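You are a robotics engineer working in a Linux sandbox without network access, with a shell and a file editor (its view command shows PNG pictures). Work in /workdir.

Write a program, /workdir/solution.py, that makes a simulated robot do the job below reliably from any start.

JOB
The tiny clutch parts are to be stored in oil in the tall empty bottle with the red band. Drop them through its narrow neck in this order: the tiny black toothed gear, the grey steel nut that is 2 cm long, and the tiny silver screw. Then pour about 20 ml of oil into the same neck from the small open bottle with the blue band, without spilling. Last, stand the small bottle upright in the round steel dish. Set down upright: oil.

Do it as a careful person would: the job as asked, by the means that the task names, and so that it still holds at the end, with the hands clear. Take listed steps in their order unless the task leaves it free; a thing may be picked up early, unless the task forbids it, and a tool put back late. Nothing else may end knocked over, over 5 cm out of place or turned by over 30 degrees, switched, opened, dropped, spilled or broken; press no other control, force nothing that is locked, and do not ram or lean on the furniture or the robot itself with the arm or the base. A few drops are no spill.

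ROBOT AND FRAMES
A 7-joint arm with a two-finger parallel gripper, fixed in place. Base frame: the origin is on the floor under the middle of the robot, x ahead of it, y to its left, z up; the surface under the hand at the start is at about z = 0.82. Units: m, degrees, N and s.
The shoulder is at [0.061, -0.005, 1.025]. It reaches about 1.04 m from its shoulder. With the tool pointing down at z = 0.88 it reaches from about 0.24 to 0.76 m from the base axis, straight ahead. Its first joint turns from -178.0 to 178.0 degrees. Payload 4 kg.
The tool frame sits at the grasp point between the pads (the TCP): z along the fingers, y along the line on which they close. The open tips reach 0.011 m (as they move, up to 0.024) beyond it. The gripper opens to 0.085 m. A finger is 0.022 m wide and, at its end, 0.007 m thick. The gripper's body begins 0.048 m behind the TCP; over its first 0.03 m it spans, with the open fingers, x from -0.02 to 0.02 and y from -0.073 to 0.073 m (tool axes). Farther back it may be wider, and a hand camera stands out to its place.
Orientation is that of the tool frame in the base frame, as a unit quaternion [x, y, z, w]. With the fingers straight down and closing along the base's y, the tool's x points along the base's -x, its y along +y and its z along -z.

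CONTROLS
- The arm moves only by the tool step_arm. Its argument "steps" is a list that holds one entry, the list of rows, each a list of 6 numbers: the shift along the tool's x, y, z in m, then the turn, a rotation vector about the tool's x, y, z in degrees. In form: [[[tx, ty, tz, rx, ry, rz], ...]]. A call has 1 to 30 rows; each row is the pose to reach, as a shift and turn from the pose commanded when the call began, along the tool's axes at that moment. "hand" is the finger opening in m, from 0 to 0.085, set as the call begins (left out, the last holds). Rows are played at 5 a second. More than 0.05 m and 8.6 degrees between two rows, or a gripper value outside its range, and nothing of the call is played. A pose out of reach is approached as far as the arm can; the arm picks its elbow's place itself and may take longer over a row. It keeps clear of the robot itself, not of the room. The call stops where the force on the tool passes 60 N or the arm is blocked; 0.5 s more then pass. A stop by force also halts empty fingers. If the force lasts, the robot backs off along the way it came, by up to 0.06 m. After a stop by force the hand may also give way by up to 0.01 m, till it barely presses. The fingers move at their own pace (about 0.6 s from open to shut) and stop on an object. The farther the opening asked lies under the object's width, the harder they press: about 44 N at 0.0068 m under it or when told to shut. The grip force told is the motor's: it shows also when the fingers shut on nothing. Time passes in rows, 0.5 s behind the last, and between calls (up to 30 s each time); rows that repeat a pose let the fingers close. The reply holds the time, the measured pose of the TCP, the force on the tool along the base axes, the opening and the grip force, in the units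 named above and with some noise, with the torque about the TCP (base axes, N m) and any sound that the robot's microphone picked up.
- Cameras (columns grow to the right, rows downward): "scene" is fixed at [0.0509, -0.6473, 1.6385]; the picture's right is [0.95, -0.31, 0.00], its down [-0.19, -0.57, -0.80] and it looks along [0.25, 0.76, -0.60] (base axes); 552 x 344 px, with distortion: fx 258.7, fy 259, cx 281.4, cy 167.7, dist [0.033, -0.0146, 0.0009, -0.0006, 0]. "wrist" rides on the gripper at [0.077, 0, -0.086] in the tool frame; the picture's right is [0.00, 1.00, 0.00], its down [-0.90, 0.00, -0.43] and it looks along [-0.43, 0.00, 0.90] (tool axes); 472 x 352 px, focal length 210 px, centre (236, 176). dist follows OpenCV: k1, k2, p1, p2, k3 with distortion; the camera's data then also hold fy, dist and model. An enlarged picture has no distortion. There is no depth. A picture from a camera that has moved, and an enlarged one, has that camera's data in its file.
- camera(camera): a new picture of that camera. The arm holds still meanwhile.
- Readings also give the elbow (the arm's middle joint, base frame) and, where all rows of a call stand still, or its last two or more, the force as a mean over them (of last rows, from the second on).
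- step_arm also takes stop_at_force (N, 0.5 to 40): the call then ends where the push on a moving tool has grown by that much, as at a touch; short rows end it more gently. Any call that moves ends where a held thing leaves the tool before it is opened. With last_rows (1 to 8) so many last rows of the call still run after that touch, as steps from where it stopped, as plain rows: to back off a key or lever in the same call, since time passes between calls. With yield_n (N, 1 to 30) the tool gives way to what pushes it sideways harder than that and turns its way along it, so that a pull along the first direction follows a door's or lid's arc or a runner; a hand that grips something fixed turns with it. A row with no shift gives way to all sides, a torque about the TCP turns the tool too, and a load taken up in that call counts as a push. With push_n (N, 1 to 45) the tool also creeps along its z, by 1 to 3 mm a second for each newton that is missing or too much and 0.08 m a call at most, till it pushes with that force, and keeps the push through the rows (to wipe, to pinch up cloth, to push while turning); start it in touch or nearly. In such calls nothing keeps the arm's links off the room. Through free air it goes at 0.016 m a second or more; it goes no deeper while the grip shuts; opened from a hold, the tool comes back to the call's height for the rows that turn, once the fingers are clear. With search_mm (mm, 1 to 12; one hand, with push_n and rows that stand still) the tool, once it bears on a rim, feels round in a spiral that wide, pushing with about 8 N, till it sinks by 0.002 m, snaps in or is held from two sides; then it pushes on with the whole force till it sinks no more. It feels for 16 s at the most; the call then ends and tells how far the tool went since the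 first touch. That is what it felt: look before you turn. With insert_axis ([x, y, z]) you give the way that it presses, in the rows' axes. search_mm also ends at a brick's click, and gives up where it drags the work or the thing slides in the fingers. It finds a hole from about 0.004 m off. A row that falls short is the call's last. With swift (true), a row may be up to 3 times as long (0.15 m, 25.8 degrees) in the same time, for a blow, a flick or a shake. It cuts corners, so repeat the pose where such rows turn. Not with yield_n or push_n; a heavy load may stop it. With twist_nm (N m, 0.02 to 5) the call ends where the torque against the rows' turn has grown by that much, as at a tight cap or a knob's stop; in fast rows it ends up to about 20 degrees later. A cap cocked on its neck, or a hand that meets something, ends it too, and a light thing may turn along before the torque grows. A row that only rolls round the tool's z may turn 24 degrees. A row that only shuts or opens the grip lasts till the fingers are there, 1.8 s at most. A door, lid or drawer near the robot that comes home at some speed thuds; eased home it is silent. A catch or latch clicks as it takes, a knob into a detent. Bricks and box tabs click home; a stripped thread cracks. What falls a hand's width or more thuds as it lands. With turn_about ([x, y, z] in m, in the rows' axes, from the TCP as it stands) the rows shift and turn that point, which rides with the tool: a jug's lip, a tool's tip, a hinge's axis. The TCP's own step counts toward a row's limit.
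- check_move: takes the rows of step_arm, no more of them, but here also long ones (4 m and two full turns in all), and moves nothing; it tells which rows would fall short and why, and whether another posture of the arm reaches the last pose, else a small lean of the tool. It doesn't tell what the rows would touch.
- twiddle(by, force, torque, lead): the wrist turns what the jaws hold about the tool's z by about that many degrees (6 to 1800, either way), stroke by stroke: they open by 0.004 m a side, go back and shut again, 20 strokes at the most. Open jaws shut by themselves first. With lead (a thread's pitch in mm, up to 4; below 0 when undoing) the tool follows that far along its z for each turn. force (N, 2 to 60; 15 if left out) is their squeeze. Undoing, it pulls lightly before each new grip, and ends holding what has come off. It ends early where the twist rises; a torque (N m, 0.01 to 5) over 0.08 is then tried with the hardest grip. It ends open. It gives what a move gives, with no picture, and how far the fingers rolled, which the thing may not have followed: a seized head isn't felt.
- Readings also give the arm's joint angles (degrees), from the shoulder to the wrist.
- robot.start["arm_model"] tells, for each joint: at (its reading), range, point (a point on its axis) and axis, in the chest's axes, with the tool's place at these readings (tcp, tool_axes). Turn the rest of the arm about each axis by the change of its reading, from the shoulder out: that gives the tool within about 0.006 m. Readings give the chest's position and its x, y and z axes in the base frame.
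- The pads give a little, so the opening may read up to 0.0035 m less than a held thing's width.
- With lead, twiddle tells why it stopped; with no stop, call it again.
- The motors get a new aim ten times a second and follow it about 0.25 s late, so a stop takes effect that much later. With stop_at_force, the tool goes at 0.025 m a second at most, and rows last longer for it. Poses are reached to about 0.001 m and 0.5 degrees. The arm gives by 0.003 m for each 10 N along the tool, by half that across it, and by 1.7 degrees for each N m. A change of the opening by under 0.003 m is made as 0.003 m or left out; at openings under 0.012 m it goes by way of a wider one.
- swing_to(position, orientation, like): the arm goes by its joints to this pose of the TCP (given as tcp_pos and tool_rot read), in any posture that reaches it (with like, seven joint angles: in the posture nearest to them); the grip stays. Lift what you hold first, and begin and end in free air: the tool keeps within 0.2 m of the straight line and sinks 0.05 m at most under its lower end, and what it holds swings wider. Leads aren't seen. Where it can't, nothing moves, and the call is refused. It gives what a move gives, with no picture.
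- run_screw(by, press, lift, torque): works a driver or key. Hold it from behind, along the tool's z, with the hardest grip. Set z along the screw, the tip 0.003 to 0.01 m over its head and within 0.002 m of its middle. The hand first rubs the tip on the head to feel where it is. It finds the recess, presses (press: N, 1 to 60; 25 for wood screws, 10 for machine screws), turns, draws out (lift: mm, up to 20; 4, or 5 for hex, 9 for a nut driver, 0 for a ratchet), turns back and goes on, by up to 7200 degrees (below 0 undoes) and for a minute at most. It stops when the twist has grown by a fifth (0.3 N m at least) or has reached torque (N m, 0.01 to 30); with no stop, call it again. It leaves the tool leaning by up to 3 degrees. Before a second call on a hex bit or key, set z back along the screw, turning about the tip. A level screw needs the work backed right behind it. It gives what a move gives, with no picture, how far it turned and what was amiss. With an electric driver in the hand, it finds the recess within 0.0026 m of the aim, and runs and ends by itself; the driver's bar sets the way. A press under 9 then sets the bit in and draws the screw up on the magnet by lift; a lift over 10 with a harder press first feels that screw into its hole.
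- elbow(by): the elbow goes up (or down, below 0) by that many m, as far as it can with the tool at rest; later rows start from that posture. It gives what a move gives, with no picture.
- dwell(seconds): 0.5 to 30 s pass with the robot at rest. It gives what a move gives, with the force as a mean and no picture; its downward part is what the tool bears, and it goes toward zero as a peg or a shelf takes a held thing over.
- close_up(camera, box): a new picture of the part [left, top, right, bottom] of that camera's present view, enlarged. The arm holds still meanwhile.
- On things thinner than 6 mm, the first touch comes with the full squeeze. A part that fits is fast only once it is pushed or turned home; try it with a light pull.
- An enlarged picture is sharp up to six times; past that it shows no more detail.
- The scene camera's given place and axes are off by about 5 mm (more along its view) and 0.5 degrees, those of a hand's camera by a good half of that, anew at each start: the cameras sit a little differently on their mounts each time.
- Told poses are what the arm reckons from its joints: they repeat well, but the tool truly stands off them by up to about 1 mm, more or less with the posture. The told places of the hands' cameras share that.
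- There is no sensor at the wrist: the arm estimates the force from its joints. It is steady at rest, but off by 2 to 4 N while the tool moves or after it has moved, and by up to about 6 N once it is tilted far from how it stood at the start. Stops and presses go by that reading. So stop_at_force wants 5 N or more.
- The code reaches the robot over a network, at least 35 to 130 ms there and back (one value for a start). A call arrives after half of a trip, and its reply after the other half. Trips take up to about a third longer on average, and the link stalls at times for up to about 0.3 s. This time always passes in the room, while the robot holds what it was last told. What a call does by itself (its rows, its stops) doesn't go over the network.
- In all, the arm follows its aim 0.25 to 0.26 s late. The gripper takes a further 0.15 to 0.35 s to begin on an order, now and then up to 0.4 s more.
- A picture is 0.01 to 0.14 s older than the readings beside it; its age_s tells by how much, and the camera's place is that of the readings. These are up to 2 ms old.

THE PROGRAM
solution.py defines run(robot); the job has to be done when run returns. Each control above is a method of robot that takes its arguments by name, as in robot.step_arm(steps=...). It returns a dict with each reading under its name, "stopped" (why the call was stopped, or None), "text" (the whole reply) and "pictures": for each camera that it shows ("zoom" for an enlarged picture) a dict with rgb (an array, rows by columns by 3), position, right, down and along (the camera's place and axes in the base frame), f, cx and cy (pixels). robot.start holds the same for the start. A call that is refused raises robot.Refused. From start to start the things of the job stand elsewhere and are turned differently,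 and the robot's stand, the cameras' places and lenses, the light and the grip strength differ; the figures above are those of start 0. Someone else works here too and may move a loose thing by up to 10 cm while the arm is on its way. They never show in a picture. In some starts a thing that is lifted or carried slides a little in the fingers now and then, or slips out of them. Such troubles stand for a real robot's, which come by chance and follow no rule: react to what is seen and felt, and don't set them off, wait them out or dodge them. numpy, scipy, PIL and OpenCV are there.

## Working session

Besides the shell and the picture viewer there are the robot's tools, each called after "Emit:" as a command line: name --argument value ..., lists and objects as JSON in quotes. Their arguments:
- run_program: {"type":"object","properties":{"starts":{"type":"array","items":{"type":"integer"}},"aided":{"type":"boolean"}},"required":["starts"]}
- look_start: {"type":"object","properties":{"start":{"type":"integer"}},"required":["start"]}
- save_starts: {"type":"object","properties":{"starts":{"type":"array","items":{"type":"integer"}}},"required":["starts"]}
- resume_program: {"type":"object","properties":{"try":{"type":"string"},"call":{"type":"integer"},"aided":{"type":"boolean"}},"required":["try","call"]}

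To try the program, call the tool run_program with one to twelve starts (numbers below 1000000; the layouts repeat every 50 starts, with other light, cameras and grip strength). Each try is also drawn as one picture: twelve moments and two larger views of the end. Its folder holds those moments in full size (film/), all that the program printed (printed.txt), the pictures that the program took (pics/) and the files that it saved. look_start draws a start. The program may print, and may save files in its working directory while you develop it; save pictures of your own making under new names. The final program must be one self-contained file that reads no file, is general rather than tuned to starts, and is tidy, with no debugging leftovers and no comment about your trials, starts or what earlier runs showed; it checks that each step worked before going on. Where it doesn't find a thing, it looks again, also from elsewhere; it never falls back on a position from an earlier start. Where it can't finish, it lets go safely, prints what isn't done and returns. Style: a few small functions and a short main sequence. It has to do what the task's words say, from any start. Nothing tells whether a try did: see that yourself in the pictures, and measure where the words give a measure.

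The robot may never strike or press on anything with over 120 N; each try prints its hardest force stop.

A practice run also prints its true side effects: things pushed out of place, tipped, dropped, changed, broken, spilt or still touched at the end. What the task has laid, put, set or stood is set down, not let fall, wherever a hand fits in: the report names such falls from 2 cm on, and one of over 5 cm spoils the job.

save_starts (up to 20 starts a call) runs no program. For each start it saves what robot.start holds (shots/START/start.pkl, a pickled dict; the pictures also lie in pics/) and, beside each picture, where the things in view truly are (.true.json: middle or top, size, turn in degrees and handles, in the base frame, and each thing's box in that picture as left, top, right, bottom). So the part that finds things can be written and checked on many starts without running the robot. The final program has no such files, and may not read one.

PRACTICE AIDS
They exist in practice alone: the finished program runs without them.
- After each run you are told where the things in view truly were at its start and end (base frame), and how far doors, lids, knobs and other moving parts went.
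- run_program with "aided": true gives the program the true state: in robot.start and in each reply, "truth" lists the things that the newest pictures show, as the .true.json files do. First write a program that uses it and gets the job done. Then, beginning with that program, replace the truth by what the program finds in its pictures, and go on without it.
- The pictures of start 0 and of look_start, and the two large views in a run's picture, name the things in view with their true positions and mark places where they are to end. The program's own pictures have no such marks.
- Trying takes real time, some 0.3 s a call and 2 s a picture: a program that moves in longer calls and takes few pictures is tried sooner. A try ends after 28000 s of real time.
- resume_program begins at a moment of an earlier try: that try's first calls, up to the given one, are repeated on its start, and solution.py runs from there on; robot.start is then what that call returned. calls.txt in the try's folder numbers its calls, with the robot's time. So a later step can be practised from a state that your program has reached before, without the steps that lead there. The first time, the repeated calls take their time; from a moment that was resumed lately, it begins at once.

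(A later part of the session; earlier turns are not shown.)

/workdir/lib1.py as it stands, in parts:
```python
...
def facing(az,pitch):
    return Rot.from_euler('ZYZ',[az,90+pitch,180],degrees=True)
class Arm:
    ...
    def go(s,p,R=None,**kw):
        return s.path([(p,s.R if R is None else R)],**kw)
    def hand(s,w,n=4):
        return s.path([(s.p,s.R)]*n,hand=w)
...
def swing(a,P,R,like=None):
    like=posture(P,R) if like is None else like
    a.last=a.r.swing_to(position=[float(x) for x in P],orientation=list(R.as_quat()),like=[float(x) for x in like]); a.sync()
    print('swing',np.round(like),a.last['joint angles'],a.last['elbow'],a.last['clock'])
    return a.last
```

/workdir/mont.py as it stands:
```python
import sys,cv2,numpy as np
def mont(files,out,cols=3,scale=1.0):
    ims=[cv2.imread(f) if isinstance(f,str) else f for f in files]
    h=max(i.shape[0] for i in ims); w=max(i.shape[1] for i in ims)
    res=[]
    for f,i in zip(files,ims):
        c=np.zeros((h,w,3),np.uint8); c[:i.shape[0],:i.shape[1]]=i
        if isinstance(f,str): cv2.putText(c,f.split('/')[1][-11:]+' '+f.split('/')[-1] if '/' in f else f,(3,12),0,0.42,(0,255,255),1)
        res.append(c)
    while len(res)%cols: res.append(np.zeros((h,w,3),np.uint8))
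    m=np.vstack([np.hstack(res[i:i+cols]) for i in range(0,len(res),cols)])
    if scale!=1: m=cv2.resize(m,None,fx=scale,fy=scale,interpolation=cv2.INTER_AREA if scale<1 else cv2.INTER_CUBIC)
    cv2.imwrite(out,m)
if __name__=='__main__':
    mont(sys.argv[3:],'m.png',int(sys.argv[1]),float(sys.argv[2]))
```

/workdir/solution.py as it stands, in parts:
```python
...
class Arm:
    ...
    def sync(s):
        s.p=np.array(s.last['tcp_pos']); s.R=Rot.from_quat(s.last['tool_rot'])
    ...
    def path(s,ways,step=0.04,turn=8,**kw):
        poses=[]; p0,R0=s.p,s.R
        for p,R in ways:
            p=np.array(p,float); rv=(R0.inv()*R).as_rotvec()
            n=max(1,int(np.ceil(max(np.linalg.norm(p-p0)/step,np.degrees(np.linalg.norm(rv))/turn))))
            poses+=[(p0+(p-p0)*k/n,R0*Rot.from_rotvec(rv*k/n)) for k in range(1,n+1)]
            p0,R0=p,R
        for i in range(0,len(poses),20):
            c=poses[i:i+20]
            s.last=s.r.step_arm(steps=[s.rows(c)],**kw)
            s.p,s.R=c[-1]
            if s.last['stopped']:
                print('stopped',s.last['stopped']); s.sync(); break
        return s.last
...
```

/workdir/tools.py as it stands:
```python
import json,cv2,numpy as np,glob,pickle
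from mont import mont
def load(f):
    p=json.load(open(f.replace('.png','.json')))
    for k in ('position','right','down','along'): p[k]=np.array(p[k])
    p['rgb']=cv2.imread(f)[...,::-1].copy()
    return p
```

View /workdir/m.png

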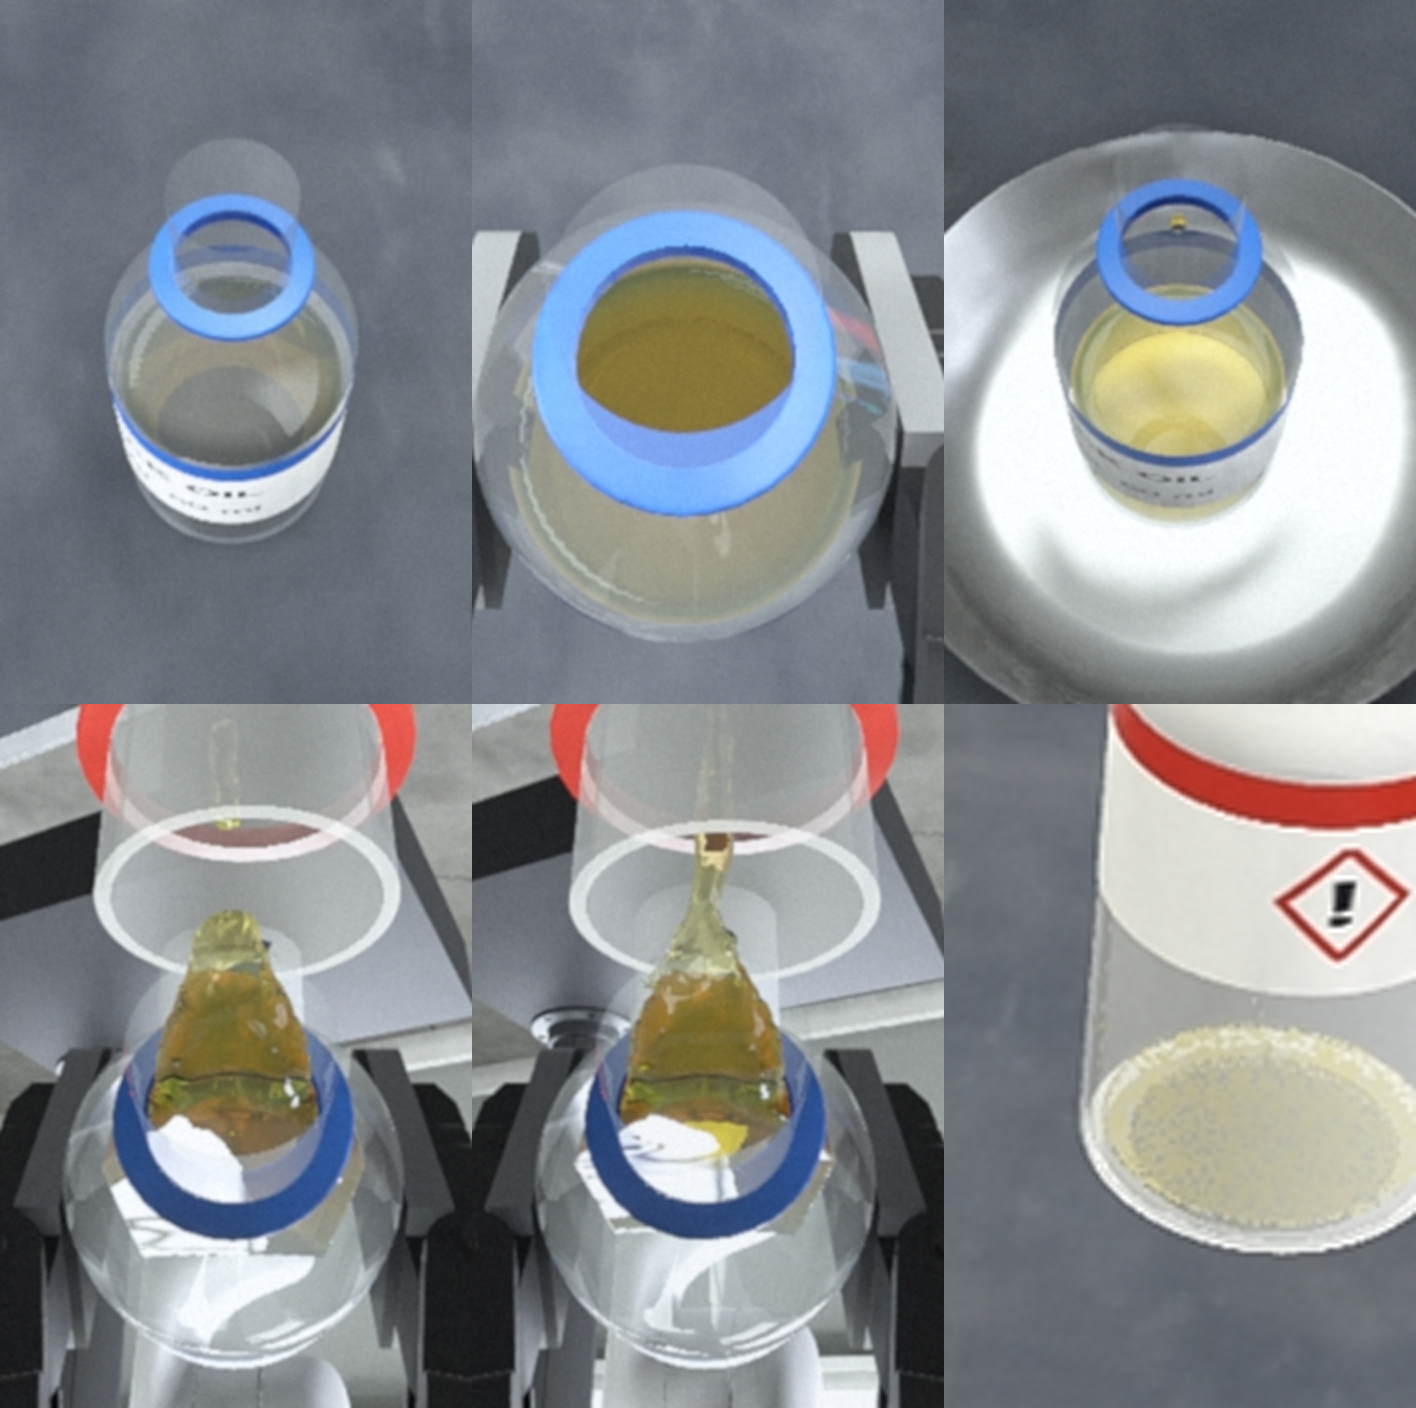

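```bash
cd /workdir; cat lib1.py > solution.py; cat >> solution.py <<'E'
def u(az): return np.array([np.cos(np.radians(az)),np.sin(np.radians(az)),0])
def radial(P): return np.degrees(np.arctan2(P[1],P[0]-0.06))
CAM=np.array([0.0765,0,-0.0866])
LOG=[]; TR={}
def snap(a,tag,P=None,k=1,box=None):
    if box is None:
        d=(a.R.inv().apply(np.array(P)-a.p)-CAM)
        z=d@[-0.43,0,0.903]; uu=236+209.5*d[1]/z; v=176+209.5*(d@[-0.903,0,-0.43])/z
        w,h=472/k,352/k
        l=int(np.clip(uu-w/2,0,472-w)); t=int(np.clip(v-h/2,0,352-h)); box=[l,t,int(l+w),int(t+h)]
    r=a.r.close_up(camera='wrist',box=box)
    for t in r['truth']: TR[t['name']]=t
    LOG.append(dict(tag=tag,pic=r['pictures']['zoom'],truth=r['truth'],p=np.array(a.last['tcp_pos']),q=a.last['tool_rot'],clock=a.last['clock'],width=a.last['width']))
    return r
def xy(n): return np.array(TR[n]['centre'][:2]+[0.82])
def run(robot):
    try: main(robot)
    finally: pickle.dump(LOG,open('log.pkl','wb'))
def main(robot):
    a=Arm(robot)
    for t in robot.start['truth']: TR[t['name']]=t
    for i,y in enumerate((0.3,0,-0.3)):
        P=np.array([0.36,y,1.18]); az=radial(P)*0
        if i==0: swing(a,P,facing(0,90))
        for pitch in ((90,60) if i%2==0 else (60,90)):
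            a.go(P+[0.08*(pitch<90),0,0],facing(az,pitch),hand=0.085); snap(a,'survey',box=[118,0,354,176])
    F=xy('fuel bottle'); C=F+[0,0,0.152]; az=radial(F)
    for d,off,z in ((0,0,1.15),(80,0,1.06),(80,0.07,1.06),(0,0.07,1.15),(-80,0.07,1.06),(-80,0,1.06)):
        a.go(np.r_[F[:2],z]-off*u(az+d),facing(az+d,90)); snap(a,'calib',C,4)
    for n in ('steel parts dish','shock oil bottle'):
        Q=xy(n); az=radial(Q); a.go(np.r_[Q[:2],1.05]-0.06*u(az),facing(az,90)); snap(a,n,Q+[0,0,0.02 if 'dish' in n else 0.07],2 if 'dish' in n else 5)
    a.go([0.6,0.1,1.05],facing(0,90),hand=0.016); snap(a,'parts',[0.66,0.1,0.82],2)
    if 'pinion gear' not in TR: snap(a,'parts',[0.66,0.1,0.82],3.5)
    for n,az,shift,h in (('pinion gear',10,0.006,0.003),('clutch nut',10,0.005,0.007),('clutch screw',90,0,0.0)):
        if n not in TR: snap(a,'parts',xy('pinion gear')+[-0.074,0.027,0],4)
        Q=xy(n); r0=radial(Q)
        a.go(np.r_[Q[:2],1.04]-0.0765*u(r0),facing(r0,90),hand=0.016); snap(a,'top '+n,Q,6); snap(a,'near '+n,Q,2.3)
        Q=xy(n); G=Q-shift*u(az)+[0,0,0.024+h]
        a.go(np.r_[G[:2],1.04],facing(az,90)); snap(a,'high '+n,Q,6)
        a.go(G+[0,0,0.035],step=0.03); snap(a,'low '+n,Q,5)
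        print(n,'moved',xy(n)-Q)
        Q=xy(n); G=Q-shift*u(az)+[0,0,0.024+h]; a.go(G+[0,0,0.01],step=0.02)
        r=a.go(G-[0,0,0.003*(h==0)],step=0.002,stop_at_force=6); print(r['tcp_pos'],r['wrist_force'],r['stopped'])
        if r['stopped']: r=a.go(a.p+[0,0,0.0015]);  print(r['tcp_pos'],r['wrist_force'])
        r=a.hand(0.0); print('grip',r['width'],r['finger_force'],r['wrist_force'],r['tcp_pos'])
        tips=lambda: a.p+a.R.apply([0,0,0.024])
        a.go(a.p+[0,0,0.03],step=0.01); snap(a,'held '+n,tips(),5); print(a.last['width'],a.last['stopped'])
        a.go(np.r_[a.p[:2],1.065],step=0.03); print(a.last['width'])
        F=xy('fuel bottle'); az=radial(F)
        a.go(F+[0,0,0.245]-shift*u(az),facing(az,90),step=0.03); snap(a,'over '+n,F+[0,0,0.165],3); print(a.last['width'],xy('fuel bottle')-F)
        print(TR[n], a.last['tcp_pos'])
        F=xy('fuel bottle')
        a.go(F+[0,0,0.168+0.024+0.004]-shift*u(az),step=0.01); snap(a,'drop '+n,tips(),4)
        r=a.hand(0.016); print('drop',{k:v for k,v in r.items() if k not in('text','truth','pictures','chest axes','chest position','elbow','joint angles')})
        a.go(F+[0,0,0.205]-0.0765*u(az),step=0.02); snap(a,'into '+n,F,2.3); print(TR[n])
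    a.go(a.p+[0,0,0.05])
E
```

```text
(no output)
```

Emit:
run_program --starts '[0,4]' --aided true

```text
start 0: the program ran to its end; ended at 111 s after 94 calls; force stops 0; side effects: none; picture: runs/011_start0/film.png
truly, at the start (base frame, m): fuel bottle middle [0.377, -0.053, 0.904], turned -76.0 degrees; shock oil bottle middle [0.348, 0.44, 0.864], turned 131.0 degrees; steel parts dish middle [0.549, -0.203, 0.832], turned -93.0 degrees; front foam wheel middle [0.616, 0.273, 0.85], turned -57.0 degrees; exhaust coupler middle [0.655, 0.215, 0.833], turned -90.0 degrees; front left suspension arm middle [0.652, 0.289, 0.841], turned to -0.0 degrees (shut 0.0, open 4.0); front belt pulley middle [0.671, 0.237, 0.842], turned to 1.4 degrees (shut 0.0, open 360.0); exhaust coupler middle [0.668, 0.2, 0.833], turned -90.0 degrees; exhaust coupler middle [0.681, 0.183, 0.833], turned -90.0 degrees
truly, at the end (base frame, m): pinion gear middle [0.378, -0.053, 0.828], turned -111.0 degrees; fuel bottle middle [0.377, -0.052, 0.904], turned -76.0 degrees; clutch nut middle [0.37, -0.062, 0.828], turned -6.0 degrees; shock oil bottle middle [0.348, 0.44, 0.864], turned 131.0 degrees; steel parts dish middle [0.549, -0.203, 0.832], turned -93.0 degrees
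truly, parts that move: front left suspension arm turns from 0 (shut) to 4 (open) degrees: -0 at the start, -0 to -0 on the way, -0 at the end; front belt pulley turns from 0 (shut) to 360 (open) degrees: 1.4 at the start, 1.4 to 1.4 on the way, 1.4 at the end; tank lid turns from 0 (shut) to 85 (open) degrees: -0 at the start, -0 to -0 on the way, -0 at the end; front right suspension arm turns from 0 (shut) to 4 (open) degrees: -0 at the start, -0 to -0 on the way, -0 at the end; front left tie rod turns from -20 (shut) to 20 (open) degrees: 0 at the start, 0 to 0 on the way, 0 at the end; bench scale tare button slides from 0 (shut) to 2 (open) mm: -0 at the start, -0 to -0 on the way, -0 at the end; rear left suspension arm turns from 0 (shut) to 4 (open) degrees: -0 at the start, -0 to -0 on the way, -0 at the end; rear belt pulley turns from 0 (shut) to 360 (open) degrees: 1.9 at the start, 1.9 to 1.9 on the way, 1.9 at the end
0.3714, -0.0515, 1.0166], 'tool_rot': [0.997, -0.082, -0.003, 0.0], 'wrist_force': [-1.3, 1.4, 0.0], 'mean force': [-1.16, 1.38, 0.05], 'ft_torque': [-0.26, -0.4, 0.19], 'width': 0.0156, 'finger_force': 0.1, "joints allow a turn about the tool's z of": [170.0, -170.0], 'heard': 'thud'}
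{'name': 'pinion gear', 'centre': [0.378, -0.053, 0.828], 'size': [0.009, 0.009, 0.009], 'yaw': -111.0, 'tilt': 0, 'foot_top_z': [0.824, 0.833]}
clutch nut moved [0. 0. 0.]
[0.6641, 0.1529, 0.8505] [-1.5, 0.3, -0.5] None
grip 0.0085 43.5 [-1.2, 0.4, 0.3] [0.6641, 0.1529, 0.8509]
0.0085 None
0.0085
0.0085 [0. 0. 0.]
{'name': 'clutch nut', 'centre': [0.377, -0.053, 1.045], 'size': [0.011, 0.011, 0.02], 'yaw': -99.0, 'tilt': 3, 'foot_top_z': [1.035, 1.055]} [0.3723, -0.0519, 1.0655]
drop {'stopped': None, 'clock': 83.5, 'tcp_pos': [0.3728, -0.0516, 1.0168], 'tool_rot': [0.997, -0.082, -0.003, 0.002], 'wrist_force': [-0.7, 1.4, -0.1], 'mean force': [-0.72, 1.4, -0.12], 'ft_torque': [-0.21, -0.09, 0.35], 'width': 0.016, 'finger_force': 0.0, "joints allow a turn about the tool's z of": [170.0, -170.0], 'heard': 'thud'}
{'name': 'clutch nut', 'centre': [0.37, -0.062, 0.828], 'size': [0.011, 0.011, 0.02], 'yaw': -6.0, 'tilt': 100, 'foot_top_z': [0.819, 0.837]}
clutch screw moved [0. 0. 0.]
stopped stopped in row 7: the force on the tool changed by as much as was asked; the commanded pose now lies on the row's line, as far along as the tool got
[0.5799, 0.1659, 0.844] [0.1, -0.3, 1.6] stopped in row 7: the force on the tool changed by as much as was asked; the commanded pose now lies on the row's line, as far along as the tool got
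[0.5798, 0.1662, 0.8451] [-0.5, 0.2, -1.2]
grip 0.0051 41.1 [-0.7, 0.1, -1.2] [0.5797, 0.1662, 0.8451]
0.0051 None
0.0048
stopped stopped in row 9: the held thing left the tool; the commanded pose is now the measured one
0.0 [0. 0. 0.]
{'name': 'clutch screw', 'centre': [0.58, 0.167, 0.854], 'size': [0.008, 0.006, 0.005], 'yaw': -92.0, 'tilt': 27, 'foot_top_z': [0.851, 0.858]} [0.4433, 0.019, 1.0651]
drop {'stopped': None, 'clock': 109.0, 'tcp_pos': [0.3772, -0.0524, 1.0156], 'tool_rot': [0.98, 0.2, 0.002, -0.002], 'wrist_force': [-0.6, 1.5, -1.4], 'mean force': [-0.68, 1.45, -1.48], 'ft_torque': [-0.28, -0.12, 0.33], 'width': 0.016, 'finger_force': 0.0, "joints allow a turn about the tool's z of": [210.0, -140.0]}
{'name': 'clutch screw', 'centre': [0.58, 0.167, 0.854], 'size': [0.008, 0.006, 0.005], 'yaw': -92.0, 'tilt': 27, 'foot_top_z': [0.851, 0.858]}

start 4: the program ran to its end; ended at 110 s after 93 calls; force stops 1, the hardest at 60 N; side effects: none; picture: runs/011_start4/film.png
truly, at the start (base frame, m): fuel bottle middle [0.379, 0.013, 0.904], turned 22.0 degrees; shock oil bottle middle [0.455, 0.346, 0.864], turned 51.0 degrees; steel parts dish middle [0.601, -0.233, 0.832], turned -113.0 degrees
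truly, at the end (base frame, m): pinion gear middle [0.379, 0.016, 0.828], turned -100.0 degrees; fuel bottle middle [0.379, 0.013, 0.904], turned 23.0 degrees; clutch nut middle [0.385, -0.007, 0.828], turned -126.0 degrees; clutch screw middle [0.38, 0.016, 0.835], turned -174.0 degrees; shock oil bottle middle [0.455, 0.346, 0.864], turned 51.0 degrees; steel parts dish middle [0.601, -0.233, 0.832], turned -113.0 degrees
truly, parts that move: front left suspension arm turns from 0 (shut) to 4 (open) degrees: -0 at the start, -0 to -0 on the way, -0 at the end; front left tie rod turns from -20 (shut) to 20 (open) degrees: 0 at the start, 0 to 0 on the way, 0 at the end; front belt pulley turns from 0 (shut) to 360 (open) degrees: 1.4 at the start, 1.4 to 1.4 on the way, 1.4 at the end; bench scale tare button slides from 0 (shut) to 2 (open) mm: -0 at the start, -0 to -0 on the way, -0 at the end; rear left suspension arm turns from 0 (shut) to 4 (open) degrees: -0 at the start, -0 to -0 on the way, -0 at the end; rear belt pulley turns from 0 (shut) to 360 (open) degrees: 1.9 at the start, 1.9 to 1.9 on the way, 1.9 at the end; front right suspension arm turns from 0 (shut) to 4 (open) degrees: -0 at the start, -0 to -0 on the way, -0 at the end; front right steering knuckle turns from -18 (shut) to 18 (open) degrees: -0 at the start, -0 to -0 on the way, -0 at the end
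rque': [-0.05, -0.01, 0.01], 'width': 0.0156, 'finger_force': 0.0, "joints allow a turn about the tool's z of": [170.0, -180.0], 'heard': 'thud'}
{'name': 'pinion gear', 'centre': [0.378, 0.013, 0.828], 'size': [0.009, 0.009, 0.009], 'yaw': -99.0, 'tilt': 0, 'foot_top_z': [0.824, 0.833]}
clutch nut moved [0. 0. 0.]
[0.7141, 0.1021, 0.8512] [1.7, 1.3, 1.3] None
grip 0.0084 34.7 [1.5, 1.3, 1.5] [0.7141, 0.1023, 0.8514]
0.0084 None
0.008
0.008 [0. 0. 0.]
{'name': 'clutch nut', 'centre': [0.377, 0.013, 1.016], 'size': [0.011, 0.011, 0.02], 'yaw': -55.0, 'tilt': 4, 'foot_top_z': [1.005, 1.027]} [0.3726, 0.013, 1.0377]
stopped stopped in row 5: the force on the tool passed its limit at 60 N (the readings are from after the stop); the commanded pose is now the measured one
drop {'stopped': None, 'clock': 83.7, 'tcp_pos': [0.376, 0.0155, 1.012], 'tool_rot': [1.0, 0.019, 0.006, 0.002], 'wrist_force': [-0.3, 0.0, 7.9], 'mean force': [-0.42, -0.1, 7.67], 'ft_torque': [0.05, -0.2, -0.04], 'width': 0.0163, 'finger_force': 0.1, "joints allow a turn about the tool's z of": [170.0, -250.0], 'heard': 'thud', 'stops so far': '1, the hardest at 60 N'}
{'name': 'clutch nut', 'centre': [0.385, -0.007, 0.828], 'size': [0.011, 0.011, 0.02], 'yaw': -126.0, 'tilt': 100, 'foot_top_z': [0.819, 0.837]}
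clutch screw moved [0. 0. 0.]
stopped stopped in row 7: the force on the tool changed by as much as was asked; the commanded pose now lies on the row's line, as far along as the tool got
[0.6298, 0.1157, 0.8439] [-0.4, 0.5, 3.5] stopped in row 7: the force on the tool changed by as much as was asked; the commanded pose now lies on the row's line, as far along as the tool got
[0.6299, 0.1156, 0.8451] [-0.6, 0.4, 2.4]
grip 0.0053 32.2 [-0.4, 0.7, 2.6] [0.63, 0.1156, 0.8451]
0.0053 None
0.0049
0.0049 [0. 0. 0.]
{'name': 'clutch screw', 'centre': [0.379, 0.011, 1.044], 'size': [0.008, 0.006, 0.005], 'yaw': -177.0, 'tilt': 27, 'foot_top_z': [1.04, 1.047]} [0.3786, 0.0117, 1.0644]
drop {'stopped': None, 'clock': 107.4, 'tcp_pos': [0.3789, 0.0123, 1.0161], 'tool_rot': [1.0, 0.022, 0.001, -0.001], 'wrist_force': [0.6, 0.5, 2.7], 'mean force': [0.89, 0.35, 2.72], 'ft_torque': [-0.06, -0.09, 0.07], 'width': 0.016, 'finger_force': 0.0, "joints allow a turn about the tool's z of": [170.0, -250.0], 'heard': 'thud', 'stops so far': '1, the hardest at 60 N'}
{'name': 'clutch screw', 'centre': [0.38, 0.016, 0.835], 'size': [0.008, 0.006, 0.005], 'yaw': -174.0, 'tilt': 61, 'foot_top_z': [0.831, 0.84]}
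```

```bash
cd /workdir; cat >> tools.py <<'E'
def log(run): return pickle.load(open(glob.glob(f'runs/{run}*/log.pkl')[0] if '/' not in run else run+'/log.pkl','rb'))
def lab(e,txt=None):
    im=np.ascontiguousarray(e['pic']['rgb'][...,::-1]); cv2.putText(im,txt or e['tag'],(3,14),0,0.5,(0,255,255),1); return im
E
python3 - <<'E'
from tools import *
from lib1 import *
np.set_printoptions(precision=4,suppress=True)
L=log('011_start4')
for e in L[:16]:
    R=Rot.from_quat(e['q']); print(e['tag'],R.inv().apply(e['pic']['position']-e['p']),R.inv().apply(e['pic']['along']))
mont([lab(e) for e in L[:15]],'m.png',5,0.7)
mont([lab(e) for e in L[15:] if 'near' not in e['tag']],'m2.png',7,0.56)
E
```

```text
survey [ 0.0754 -0.0007 -0.0866] [-0.4299  0.0001  0.9029]
survey [ 0.0755 -0.0006 -0.0879] [-0.4287 -0.0029  0.9035]
survey [ 0.0754 -0.0007 -0.0871] [-0.4307  0.0001  0.9025]
survey [ 0.0757 -0.0007 -0.0868] [-0.4314  0.0009  0.9021]
survey [ 0.0755 -0.0005 -0.0866] [-0.4305  0.0006  0.9026]
survey [ 0.0755 -0.0006 -0.0871] [-0.4321 -0.0009  0.9018]
calib [ 0.0755 -0.0004 -0.0867] [-0.4301 -0.0001  0.9028]
calib [ 0.0767 -0.0008 -0.087 ] [-0.4292 -0.0008  0.9032]
calib [ 0.077  -0.001  -0.0864] [-0.4301  0.0008  0.9028]
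calib [ 0.0755 -0.0003 -0.0863] [-0.4323  0.0011  0.9017]
calib [ 0.0754  0.0009 -0.0868] [-0.4303  0.      0.9027]
calib [ 0.0755  0.0009 -0.0867] [-0.4303  0.0001  0.9027]
steel parts dish [ 0.0751  0.0002 -0.0859] [-0.4302 -0.0006  0.9027]
shock oil bottle [ 0.0757 -0.0009 -0.0871] [-0.4293 -0.0002  0.9032]
parts [ 0.0753 -0.0002 -0.0859] [-0.4291  0.001   0.9032]
top pinion gear [ 0.0758 -0.0003 -0.0867] [-0.4301  0.0011  0.9028]
```

View /workdir/m.png

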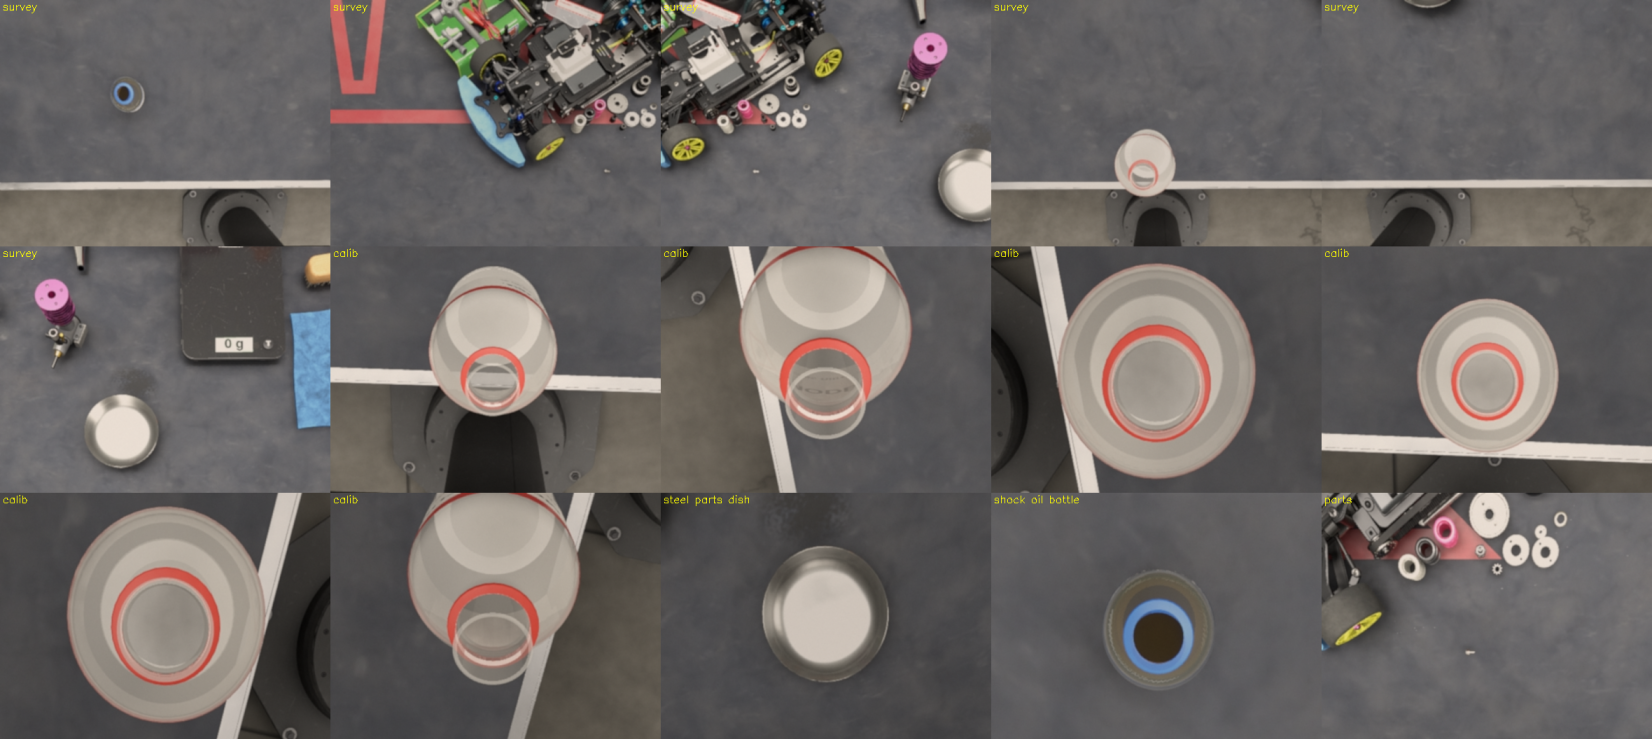

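View /workdir/m2.png

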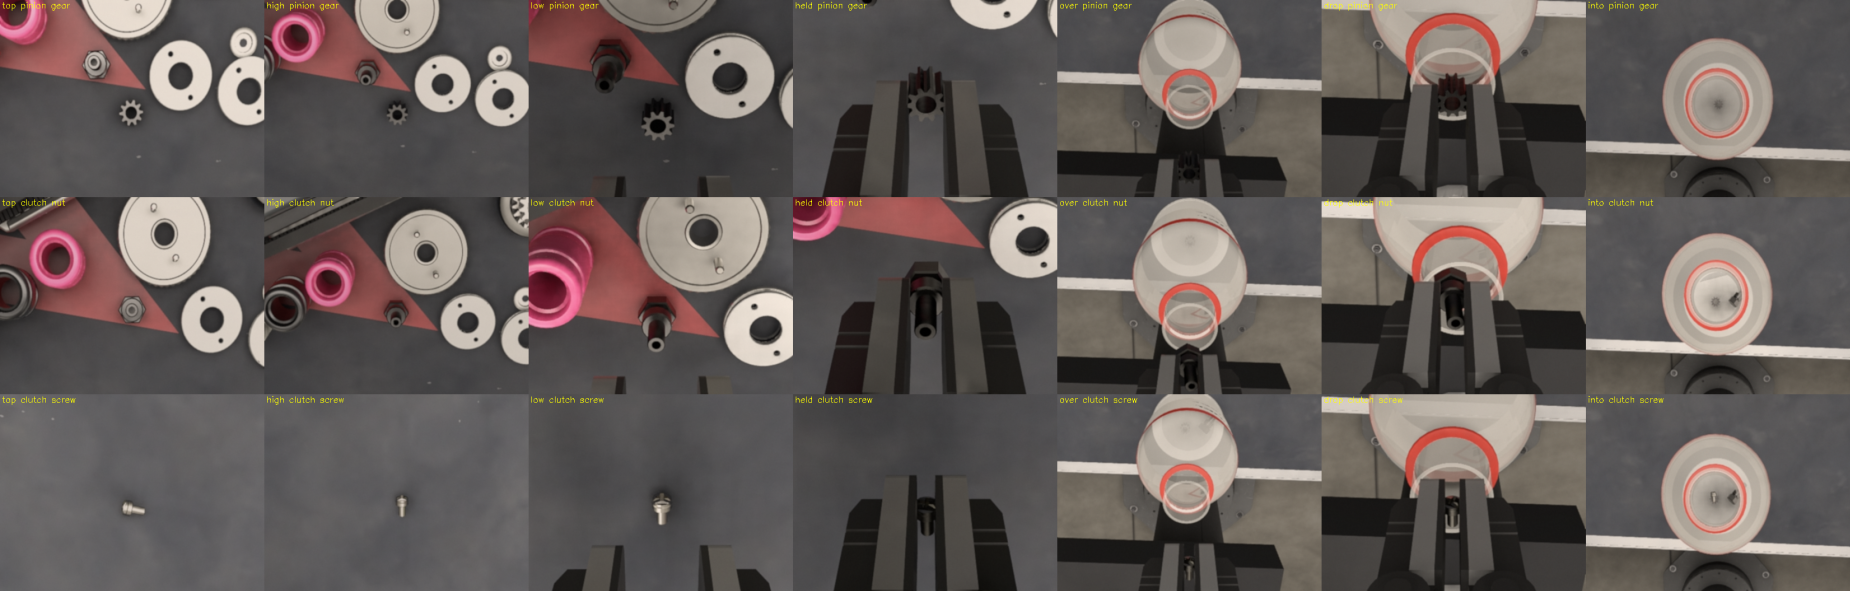

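```bash
cd /workdir; python3 - <<'E'
s=open('solution.py').read()
s=s.replace("""            if s.last['stopped']:
                print('stopped',s.last['stopped']); s.sync(); break""","""            if s.last['stopped'] or np.linalg.norm(s.p-s.last['tcp_pos'])>0.004:
                print('stopped',(s.last['stopped'] or 'SHORT')[:60],s.last['tcp_pos'],s.last['clock']); s.sync(); break""")
s=s.replace("        for i in range(0,len(poses),20):","        poses.append(poses[-1])\n        for i in range(0,len(poses),20):")
s=s.replace("a.go(np.r_[a.p[:2],1.065],step=0.03); print(a.last['width'])","a.path([(np.r_[a.p[:2],0.98],a.R),(np.r_[a.p[:2]*0.9,1.065],a.R)],step=0.03); print(a.last['width'])")
s=s.replace("a.go(np.r_[G[:2],1.04],facing(az,90))","a.go(np.r_[G[:2],1.0],facing(az,90))")
s=s.replace("a.go(np.r_[G[:2],1.0],facing(az,90)); snap(a,'high '+n,Q,6)","a.go(np.r_[Q[:2],1.04]-0.03*u(r0),facing(r0,75)); snap(a,'high '+n,Q,6); a.go(np.r_[G[:2],1.0],facing(az,90))")
s=s.replace("""print('drop',{k:v for k,v in r.items() if k not in('text','truth','pictures','chest axes','chest position','elbow','joint angles')})""","print('drop',r.get('heard'))")
s=s.replace("        print(TR[n], a.last['tcp_pos'])\n","""        print(TR[n]['centre'],TR[n]['tilt'], a.last['tcp_pos'])
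        if a.last['width']<0.001:
            print('LOST',n); a.hand(0.085); P=a.p.copy(); TR[n]['centre']=None
            for dx in (0,-0.1,0.1):
              for dy in (0,-0.13,0.13):
                a.go([np.clip(P[0]+dx-0.04,0.3,0.6),P[1]+dy,1.05],facing(0,90)); snap(a,'lost',box=[118,0,354,176])
            print('found at',TR[n]); continue
""")
s=s.replace("snap(a,'into '+n,F,2.3); print(TR[n])","snap(a,'into '+n,F,4); print('in',np.round(xy(n)-F,3))")
s=s.replace("for t in r['truth']: TR[t['name']]=t\n    LOG","for t in r['truth']:\n        o=TR.get(t['name'])\n        if o and o['centre'] and t['centre'][2]<0.91 and o['centre'][2]<0.91 and np.hypot(*(np.array(o['centre'])-t['centre'])[:2])>0.004: print('MOVED',tag,t['name'],o['centre'],t['centre'],o.get('yaw'),t.get('yaw'),a.last['clock'])\n        TR[t['name']]=t\n    LOG")
s=s.replace("        print(n,'moved',xy(n)-Q)\n","")
s=s.replace("; print(r['tcp_pos'],r['wrist_force'],r['stopped'])","")
s=s.replace("a.go(a.p+[0,0,0.0015]);  print(r['tcp_pos'],r['wrist_force'])","a.go(a.p+[0,0,0.0008])")
s=s.replace("print('grip',r['width'],r['finger_force'],r['wrist_force'],r['tcp_pos'])","print('grip',n,r['width'],r['finger_force'],r['tcp_pos'])")
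open('collect1.py','w').write(s); open('solution.py','w').write(s)
E
```

```text
(no output)
```

Emit:
run_program --starts '[0,1,3,5,6,7,8,9,13,19]' --aided true

```text
start 0: the program ran to its end; ended at 117 s after 95 calls; force stops 0; side effects: none; picture: runs/012_start0/film.png
truly, at the start (base frame, m): fuel bottle middle [0.377, -0.053, 0.904], turned -76.0 degrees; shock oil bottle middle [0.348, 0.44, 0.864], turned 131.0 degrees; steel parts dish middle [0.549, -0.203, 0.832], turned -93.0 degrees; front foam wheel middle [0.616, 0.273, 0.85], turned -57.0 degrees; exhaust coupler middle [0.655, 0.215, 0.833], turned -90.0 degrees; front left suspension arm middle [0.652, 0.289, 0.841], turned to -0.0 degrees (shut 0.0, open 4.0); front belt pulley middle [0.671, 0.237, 0.842], turned to 1.4 degrees (shut 0.0, open 360.0); exhaust coupler middle [0.668, 0.2, 0.833], turned -90.0 degrees; exhaust coupler middle [0.681, 0.183, 0.833], turned -90.0 degrees
truly, at the end (base frame, m): pinion gear middle [0.377, -0.053, 0.828], turned -113.0 degrees; fuel bottle middle [0.377, -0.053, 0.904], turned -76.0 degrees; clutch nut middle [0.359, -0.049, 0.828], turned -38.0 degrees; clutch screw middle [0.394, -0.062, 0.826], turned -47.0 degrees; shock oil bottle middle [0.348, 0.44, 0.864], turned 131.0 degrees; steel parts dish middle [0.549, -0.203, 0.832], turned -93.0 degrees
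truly, parts that move: front left suspension arm turns from 0 (shut) to 4 (open) degrees: -0 at the start, -0 to -0 on the way, -0 at the end; front belt pulley turns from 0 (shut) to 360 (open) degrees: 1.4 at the start, 1.4 to 1.4 on the way, 1.4 at the end; tank lid turns from 0 (shut) to 85 (open) degrees: -0 at the start, -0 to -0 on the way, -0 at the end; front right suspension arm turns from 0 (shut) to 4 (open) degrees: -0 at the start, -0 to -0 on the way, -0 at the end; front left tie rod turns from -20 (shut) to 20 (open) degrees: 0 at the start, 0 to 0 on the way, 0 at the end; bench scale tare button slides from 0 (shut) to 2 (open) mm: -0 at the start, -0 to -0 on the way, -0 at the end; rear left suspension arm turns from 0 (shut) to 4 (open) degrees: -0 at the start, -0 to -0 on the way, -0 at the end; rear belt pulley turns from 0 (shut) to 360 (open) degrees: 1.9 at the start, 1.9 to 1.9 on the way, 1.9 at the end
0.124, 0.822] [0.667, 0.096, 0.822] -54.0 -51.0 92.2
MOVED high clutch screw exhaust coupler [0.681, 0.183, 0.833] [0.655, 0.215, 0.833] -90.0 -90.0 93.4
MOVED high clutch screw exhaust coupler [0.655, 0.215, 0.833] [0.668, 0.2, 0.833] -90.0 -90.0 93.4
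MOVED high clutch screw exhaust coupler [0.668, 0.2, 0.833] [0.681, 0.183, 0.833] -90.0 -90.0 93.4
MOVED high clutch screw clutch shoe [0.667, 0.096, 0.822] [0.669, 0.124, 0.822] -51.0 -54.0 93.4
MOVED high clutch screw clutch shoe [0.669, 0.124, 0.822] [0.667, 0.096, 0.822] -54.0 -51.0 93.4
MOVED low clutch screw exhaust coupler [0.681, 0.183, 0.833] [0.655, 0.215, 0.833] -90.0 -90.0 98.0
MOVED low clutch screw exhaust coupler [0.655, 0.215, 0.833] [0.668, 0.2, 0.833] -90.0 -90.0 98.0
MOVED low clutch screw exhaust coupler [0.668, 0.2, 0.833] [0.681, 0.183, 0.833] -90.0 -90.0 98.0
MOVED low clutch screw clutch shoe [0.667, 0.096, 0.822] [0.669, 0.124, 0.822] -51.0 -54.0 98.0
MOVED low clutch screw clutch shoe [0.669, 0.124, 0.822] [0.667, 0.096, 0.822] -54.0 -51.0 98.0
grip clutch screw 0.0054 41.4 [0.58, 0.167, 0.8439]
MOVED held clutch screw exhaust coupler [0.681, 0.183, 0.833] [0.655, 0.215, 0.833] -90.0 -90.0 105.0
MOVED held clutch screw exhaust coupler [0.655, 0.215, 0.833] [0.668, 0.2, 0.833] -90.0 -90.0 105.0
MOVED held clutch screw exhaust coupler [0.668, 0.2, 0.833] [0.681, 0.183, 0.833] -90.0 -90.0 105.0
MOVED held clutch screw clutch shoe [0.667, 0.096, 0.822] [0.669, 0.124, 0.822] -51.0 -54.0 105.0
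MOVED held clutch screw clutch shoe [0.669, 0.124, 0.822] [0.667, 0.096, 0.822] -54.0 -51.0 105.0
0.0054 None
0.0054
MOVED over clutch screw clutch shoe [0.667, 0.096, 0.822] [0.669, 0.124, 0.822] -51.0 -54.0 110.8
MOVED over clutch screw exhaust coupler [0.681, 0.183, 0.833] [0.668, 0.2, 0.833] -90.0 -90.0 110.8
0.0054 [0. 0. 0.]
[0.376, -0.053, 1.043] 12 [0.3761, -0.0527, 1.065]
MOVED drop clutch screw clutch shoe [0.669, 0.124, 0.822] [0.667, 0.096, 0.822] -54.0 -51.0 112.5
MOVED drop clutch screw clutch shoe [0.667, 0.096, 0.822] [0.669, 0.124, 0.822] -51.0 -54.0 112.5
MOVED drop clutch screw exhaust coupler [0.668, 0.2, 0.833] [0.681, 0.183, 0.833] -90.0 -90.0 112.5
MOVED drop clutch screw exhaust coupler [0.681, 0.183, 0.833] [0.668, 0.2, 0.833] -90.0 -90.0 112.5
MOVED drop clutch screw exhaust coupler [0.668, 0.2, 0.833] [0.655, 0.215, 0.833] -90.0 -90.0 112.5
drop thud
MOVED into clutch screw clutch shoe [0.669, 0.124, 0.822] [0.667, 0.096, 0.822] -54.0 -51.0 116.1
in [ 0.017 -0.009  0.   ]

start 1: the program ran to its end; ended at 121 s after 95 calls; force stops 0; side effects: none; picture: runs/012_start1/film.png
truly, at the start (base frame, m): fuel bottle middle [0.443, 0.119, 0.904], turned -106.0 degrees; shock oil bottle middle [0.557, 0.176, 0.864], turned -123.0 degrees; steel parts dish middle [0.594, -0.172, 0.832], turned -23.0 degrees; front foam wheel middle [0.666, 0.223, 0.85], turned -57.0 degrees
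truly, at the end (base frame, m): pinion gear middle [0.459, 0.137, 0.828], turned -2.0 degrees; fuel bottle middle [0.443, 0.119, 0.904], turned -106.0 degrees; clutch nut middle [0.441, 0.119, 0.834], turned -73.0 degrees; clutch screw middle [0.466, 0.11, 0.826], turned -28.0 degrees; shock oil bottle middle [0.557, 0.176, 0.864], turned -123.0 degrees; steel parts dish middle [0.594, -0.172, 0.832], turned -23.0 degrees; front foam wheel middle [0.666, 0.223, 0.85], turned -57.0 degrees; exhaust coupler middle [0.705, 0.165, 0.833], turned -90.0 degrees; exhaust coupler middle [0.717, 0.15, 0.833], turned -90.0 degrees; front left suspension arm middle [0.702, 0.239, 0.841], turned to -0.0 degrees (shut 0.0, open 4.0); clutch shoe middle [0.717, 0.046, 0.822], turned -51.0 degrees; exhaust coupler middle [0.731, 0.133, 0.833], turned -90.0 degrees
truly, parts that move: front left suspension arm turns from 0 (shut) to 4 (open) degrees: -0 at the start, -0 to -0 on the way, -0 at the end; front left tie rod turns from -20 (shut) to 20 (open) degrees: 0 at the start, 0 to 0 on the way, 0 at the end; front belt pulley turns from 0 (shut) to 360 (open) degrees: 1.4 at the start, 1.4 to 1.4 on the way, 1.4 at the end; tank lid turns from 0 (shut) to 85 (open) degrees: -0 at the start, -0 to -0 on the way, -0 at the end; rear belt pulley turns from 0 (shut) to 360 (open) degrees: 1.9 at the start, 1.9 to 1.9 on the way, 1.9 at the end; front right suspension arm turns from 0 (shut) to 4 (open) degrees: -0 at the start, -0 to -0 on the way, -0 at the end; rear left suspension arm turns from 0 (shut) to 4 (open) degrees: -0 at the start, -0 to -0 on the way, -0 at the end; bench scale tare button slides from 0 (shut) to 2 (open) mm: -0 at the start, -0 to -0 on the way, -0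 at the end
0.073, 0.822] -51.0 -54.0 100.9
MOVED low clutch screw clutch shoe [0.719, 0.073, 0.822] [0.717, 0.046, 0.822] -54.0 -51.0 100.9
grip clutch screw 0.0051 35.6 [0.6318, 0.1164, 0.8438]
MOVED held clutch screw clutch screw [0.63, 0.116, 0.822] [0.63, 0.112, 0.867] -90.0 -90.0 108.1
MOVED held clutch screw exhaust coupler [0.731, 0.133, 0.833] [0.705, 0.165, 0.833] -90.0 -90.0 108.1
MOVED held clutch screw exhaust coupler [0.705, 0.165, 0.833] [0.717, 0.15, 0.833] -90.0 -90.0 108.1
MOVED held clutch screw exhaust coupler [0.717, 0.15, 0.833] [0.731, 0.133, 0.833] -90.0 -90.0 108.1
MOVED held clutch screw clutch shoe [0.717, 0.046, 0.822] [0.719, 0.073, 0.822] -51.0 -54.0 108.1
MOVED held clutch screw clutch shoe [0.719, 0.073, 0.822] [0.717, 0.046, 0.822] -54.0 -51.0 108.1
0.0051 None
0.0051
MOVED over clutch screw exhaust coupler [0.731, 0.133, 0.833] [0.705, 0.165, 0.833] -90.0 -90.0 113.5
MOVED over clutch screw exhaust coupler [0.705, 0.165, 0.833] [0.717, 0.15, 0.833] -90.0 -90.0 113.5
MOVED over clutch screw exhaust coupler [0.717, 0.15, 0.833] [0.731, 0.133, 0.833] -90.0 -90.0 113.5
MOVED over clutch screw clutch shoe [0.717, 0.046, 0.822] [0.719, 0.073, 0.822] -51.0 -54.0 113.5
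MOVED over clutch screw clutch shoe [0.719, 0.073, 0.822] [0.717, 0.046, 0.822] -54.0 -51.0 113.5
0.0051 [0. 0. 0.]
[0.63, 0.112, 0.867] 14 [0.4432, 0.1193, 1.0644]
MOVED drop clutch screw exhaust coupler [0.731, 0.133, 0.833] [0.705, 0.165, 0.833] -90.0 -90.0 115.5
MOVED drop clutch screw exhaust coupler [0.705, 0.165, 0.833] [0.717, 0.15, 0.833] -90.0 -90.0 115.5
MOVED drop clutch screw clutch shoe [0.717, 0.046, 0.822] [0.719, 0.073, 0.822] -51.0 -54.0 115.5
MOVED drop clutch screw exhaust coupler [0.717, 0.15, 0.833] [0.731, 0.133, 0.833] -90.0 -90.0 115.5
MOVED drop clutch screw clutch shoe [0.719, 0.073, 0.822] [0.717, 0.046, 0.822] -54.0 -51.0 115.5
drop thud
MOVED into clutch screw pinion gear [0.451, 0.132, 0.828] [0.459, 0.137, 0.828] -26.0 -2.0 119.3
MOVED into clutch screw exhaust coupler [0.731, 0.133, 0.833] [0.705, 0.165, 0.833] -90.0 -90.0 119.3
MOVED into clutch screw exhaust coupler [0.705, 0.165, 0.833] [0.717, 0.15, 0.833] -90.0 -90.0 119.3
MOVED into clutch screw clutch shoe [0.717, 0.046, 0.822] [0.719, 0.073, 0.822] -51.0 -54.0 119.3
MOVED into clutch screw clutch shoe [0.719, 0.073, 0.822] [0.717, 0.046, 0.822] -54.0 -51.0 119.3
MOVED into clutch screw exhaust coupler [0.717, 0.15, 0.833] [0.731, 0.133, 0.833] -90.0 -90.0 119.3
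in [ 0.023 -0.009  0.   ]

start 3: the program ran to its end; ended at 116 s after 95 calls; force stops 0; side effects: none; picture: runs/012_start3/film.png
truly, at the start (base frame, m): fuel bottle middle [0.473, 0.177, 0.904], turned -148.0 degrees; shock oil bottle middle [0.385, 0.199, 0.864], turned -162.0 degrees; steel parts dish middle [0.612, -0.254, 0.832], turned 69.0 degrees
truly, at the end (base frame, m): fuel bottle middle [0.473, 0.177, 0.904], turned -148.0 degrees; clutch nut middle [0.473, 0.176, 0.843], turned -66.0 degrees; clutch screw middle [0.494, 0.184, 0.828], turned -50.0 degrees; shock oil bottle middle [0.385, 0.199, 0.864], turned -162.0 degrees; steel parts dish middle [0.612, -0.254, 0.832], turned 69.0 degrees; front foam wheel middle [0.666, 0.223, 0.85], turned -57.0 degrees; exhaust coupler middle [0.705, 0.165, 0.833], turned -90.0 degrees; front left suspension arm middle [0.702, 0.239, 0.841], turned to -0.0 degrees (shut 0.0, open 4.0); front belt pulley middle [0.721, 0.187, 0.842], turned to 1.4 degrees (shut 0.0, open 360.0); exhaust coupler middle [0.717, 0.15, 0.833], turned -90.0 degrees; exhaust coupler middle [0.731, 0.133, 0.833], turned -90.0 degrees; clutch shoe middle [0.719, 0.073, 0.822], turned -54.0 degrees; clutch shoe middle [0.717, 0.046, 0.822], turned -51.0 degrees; battery box lid middle [0.768, 0.16, 0.86], turned -57.0 degrees; flywheel middle [0.745, 0.096, 0.826], turned -54.0 degrees; tank lid middle [0.801, 0.195, 0.877], turned to -0.0 degrees (shut 0.0, open 85.0)
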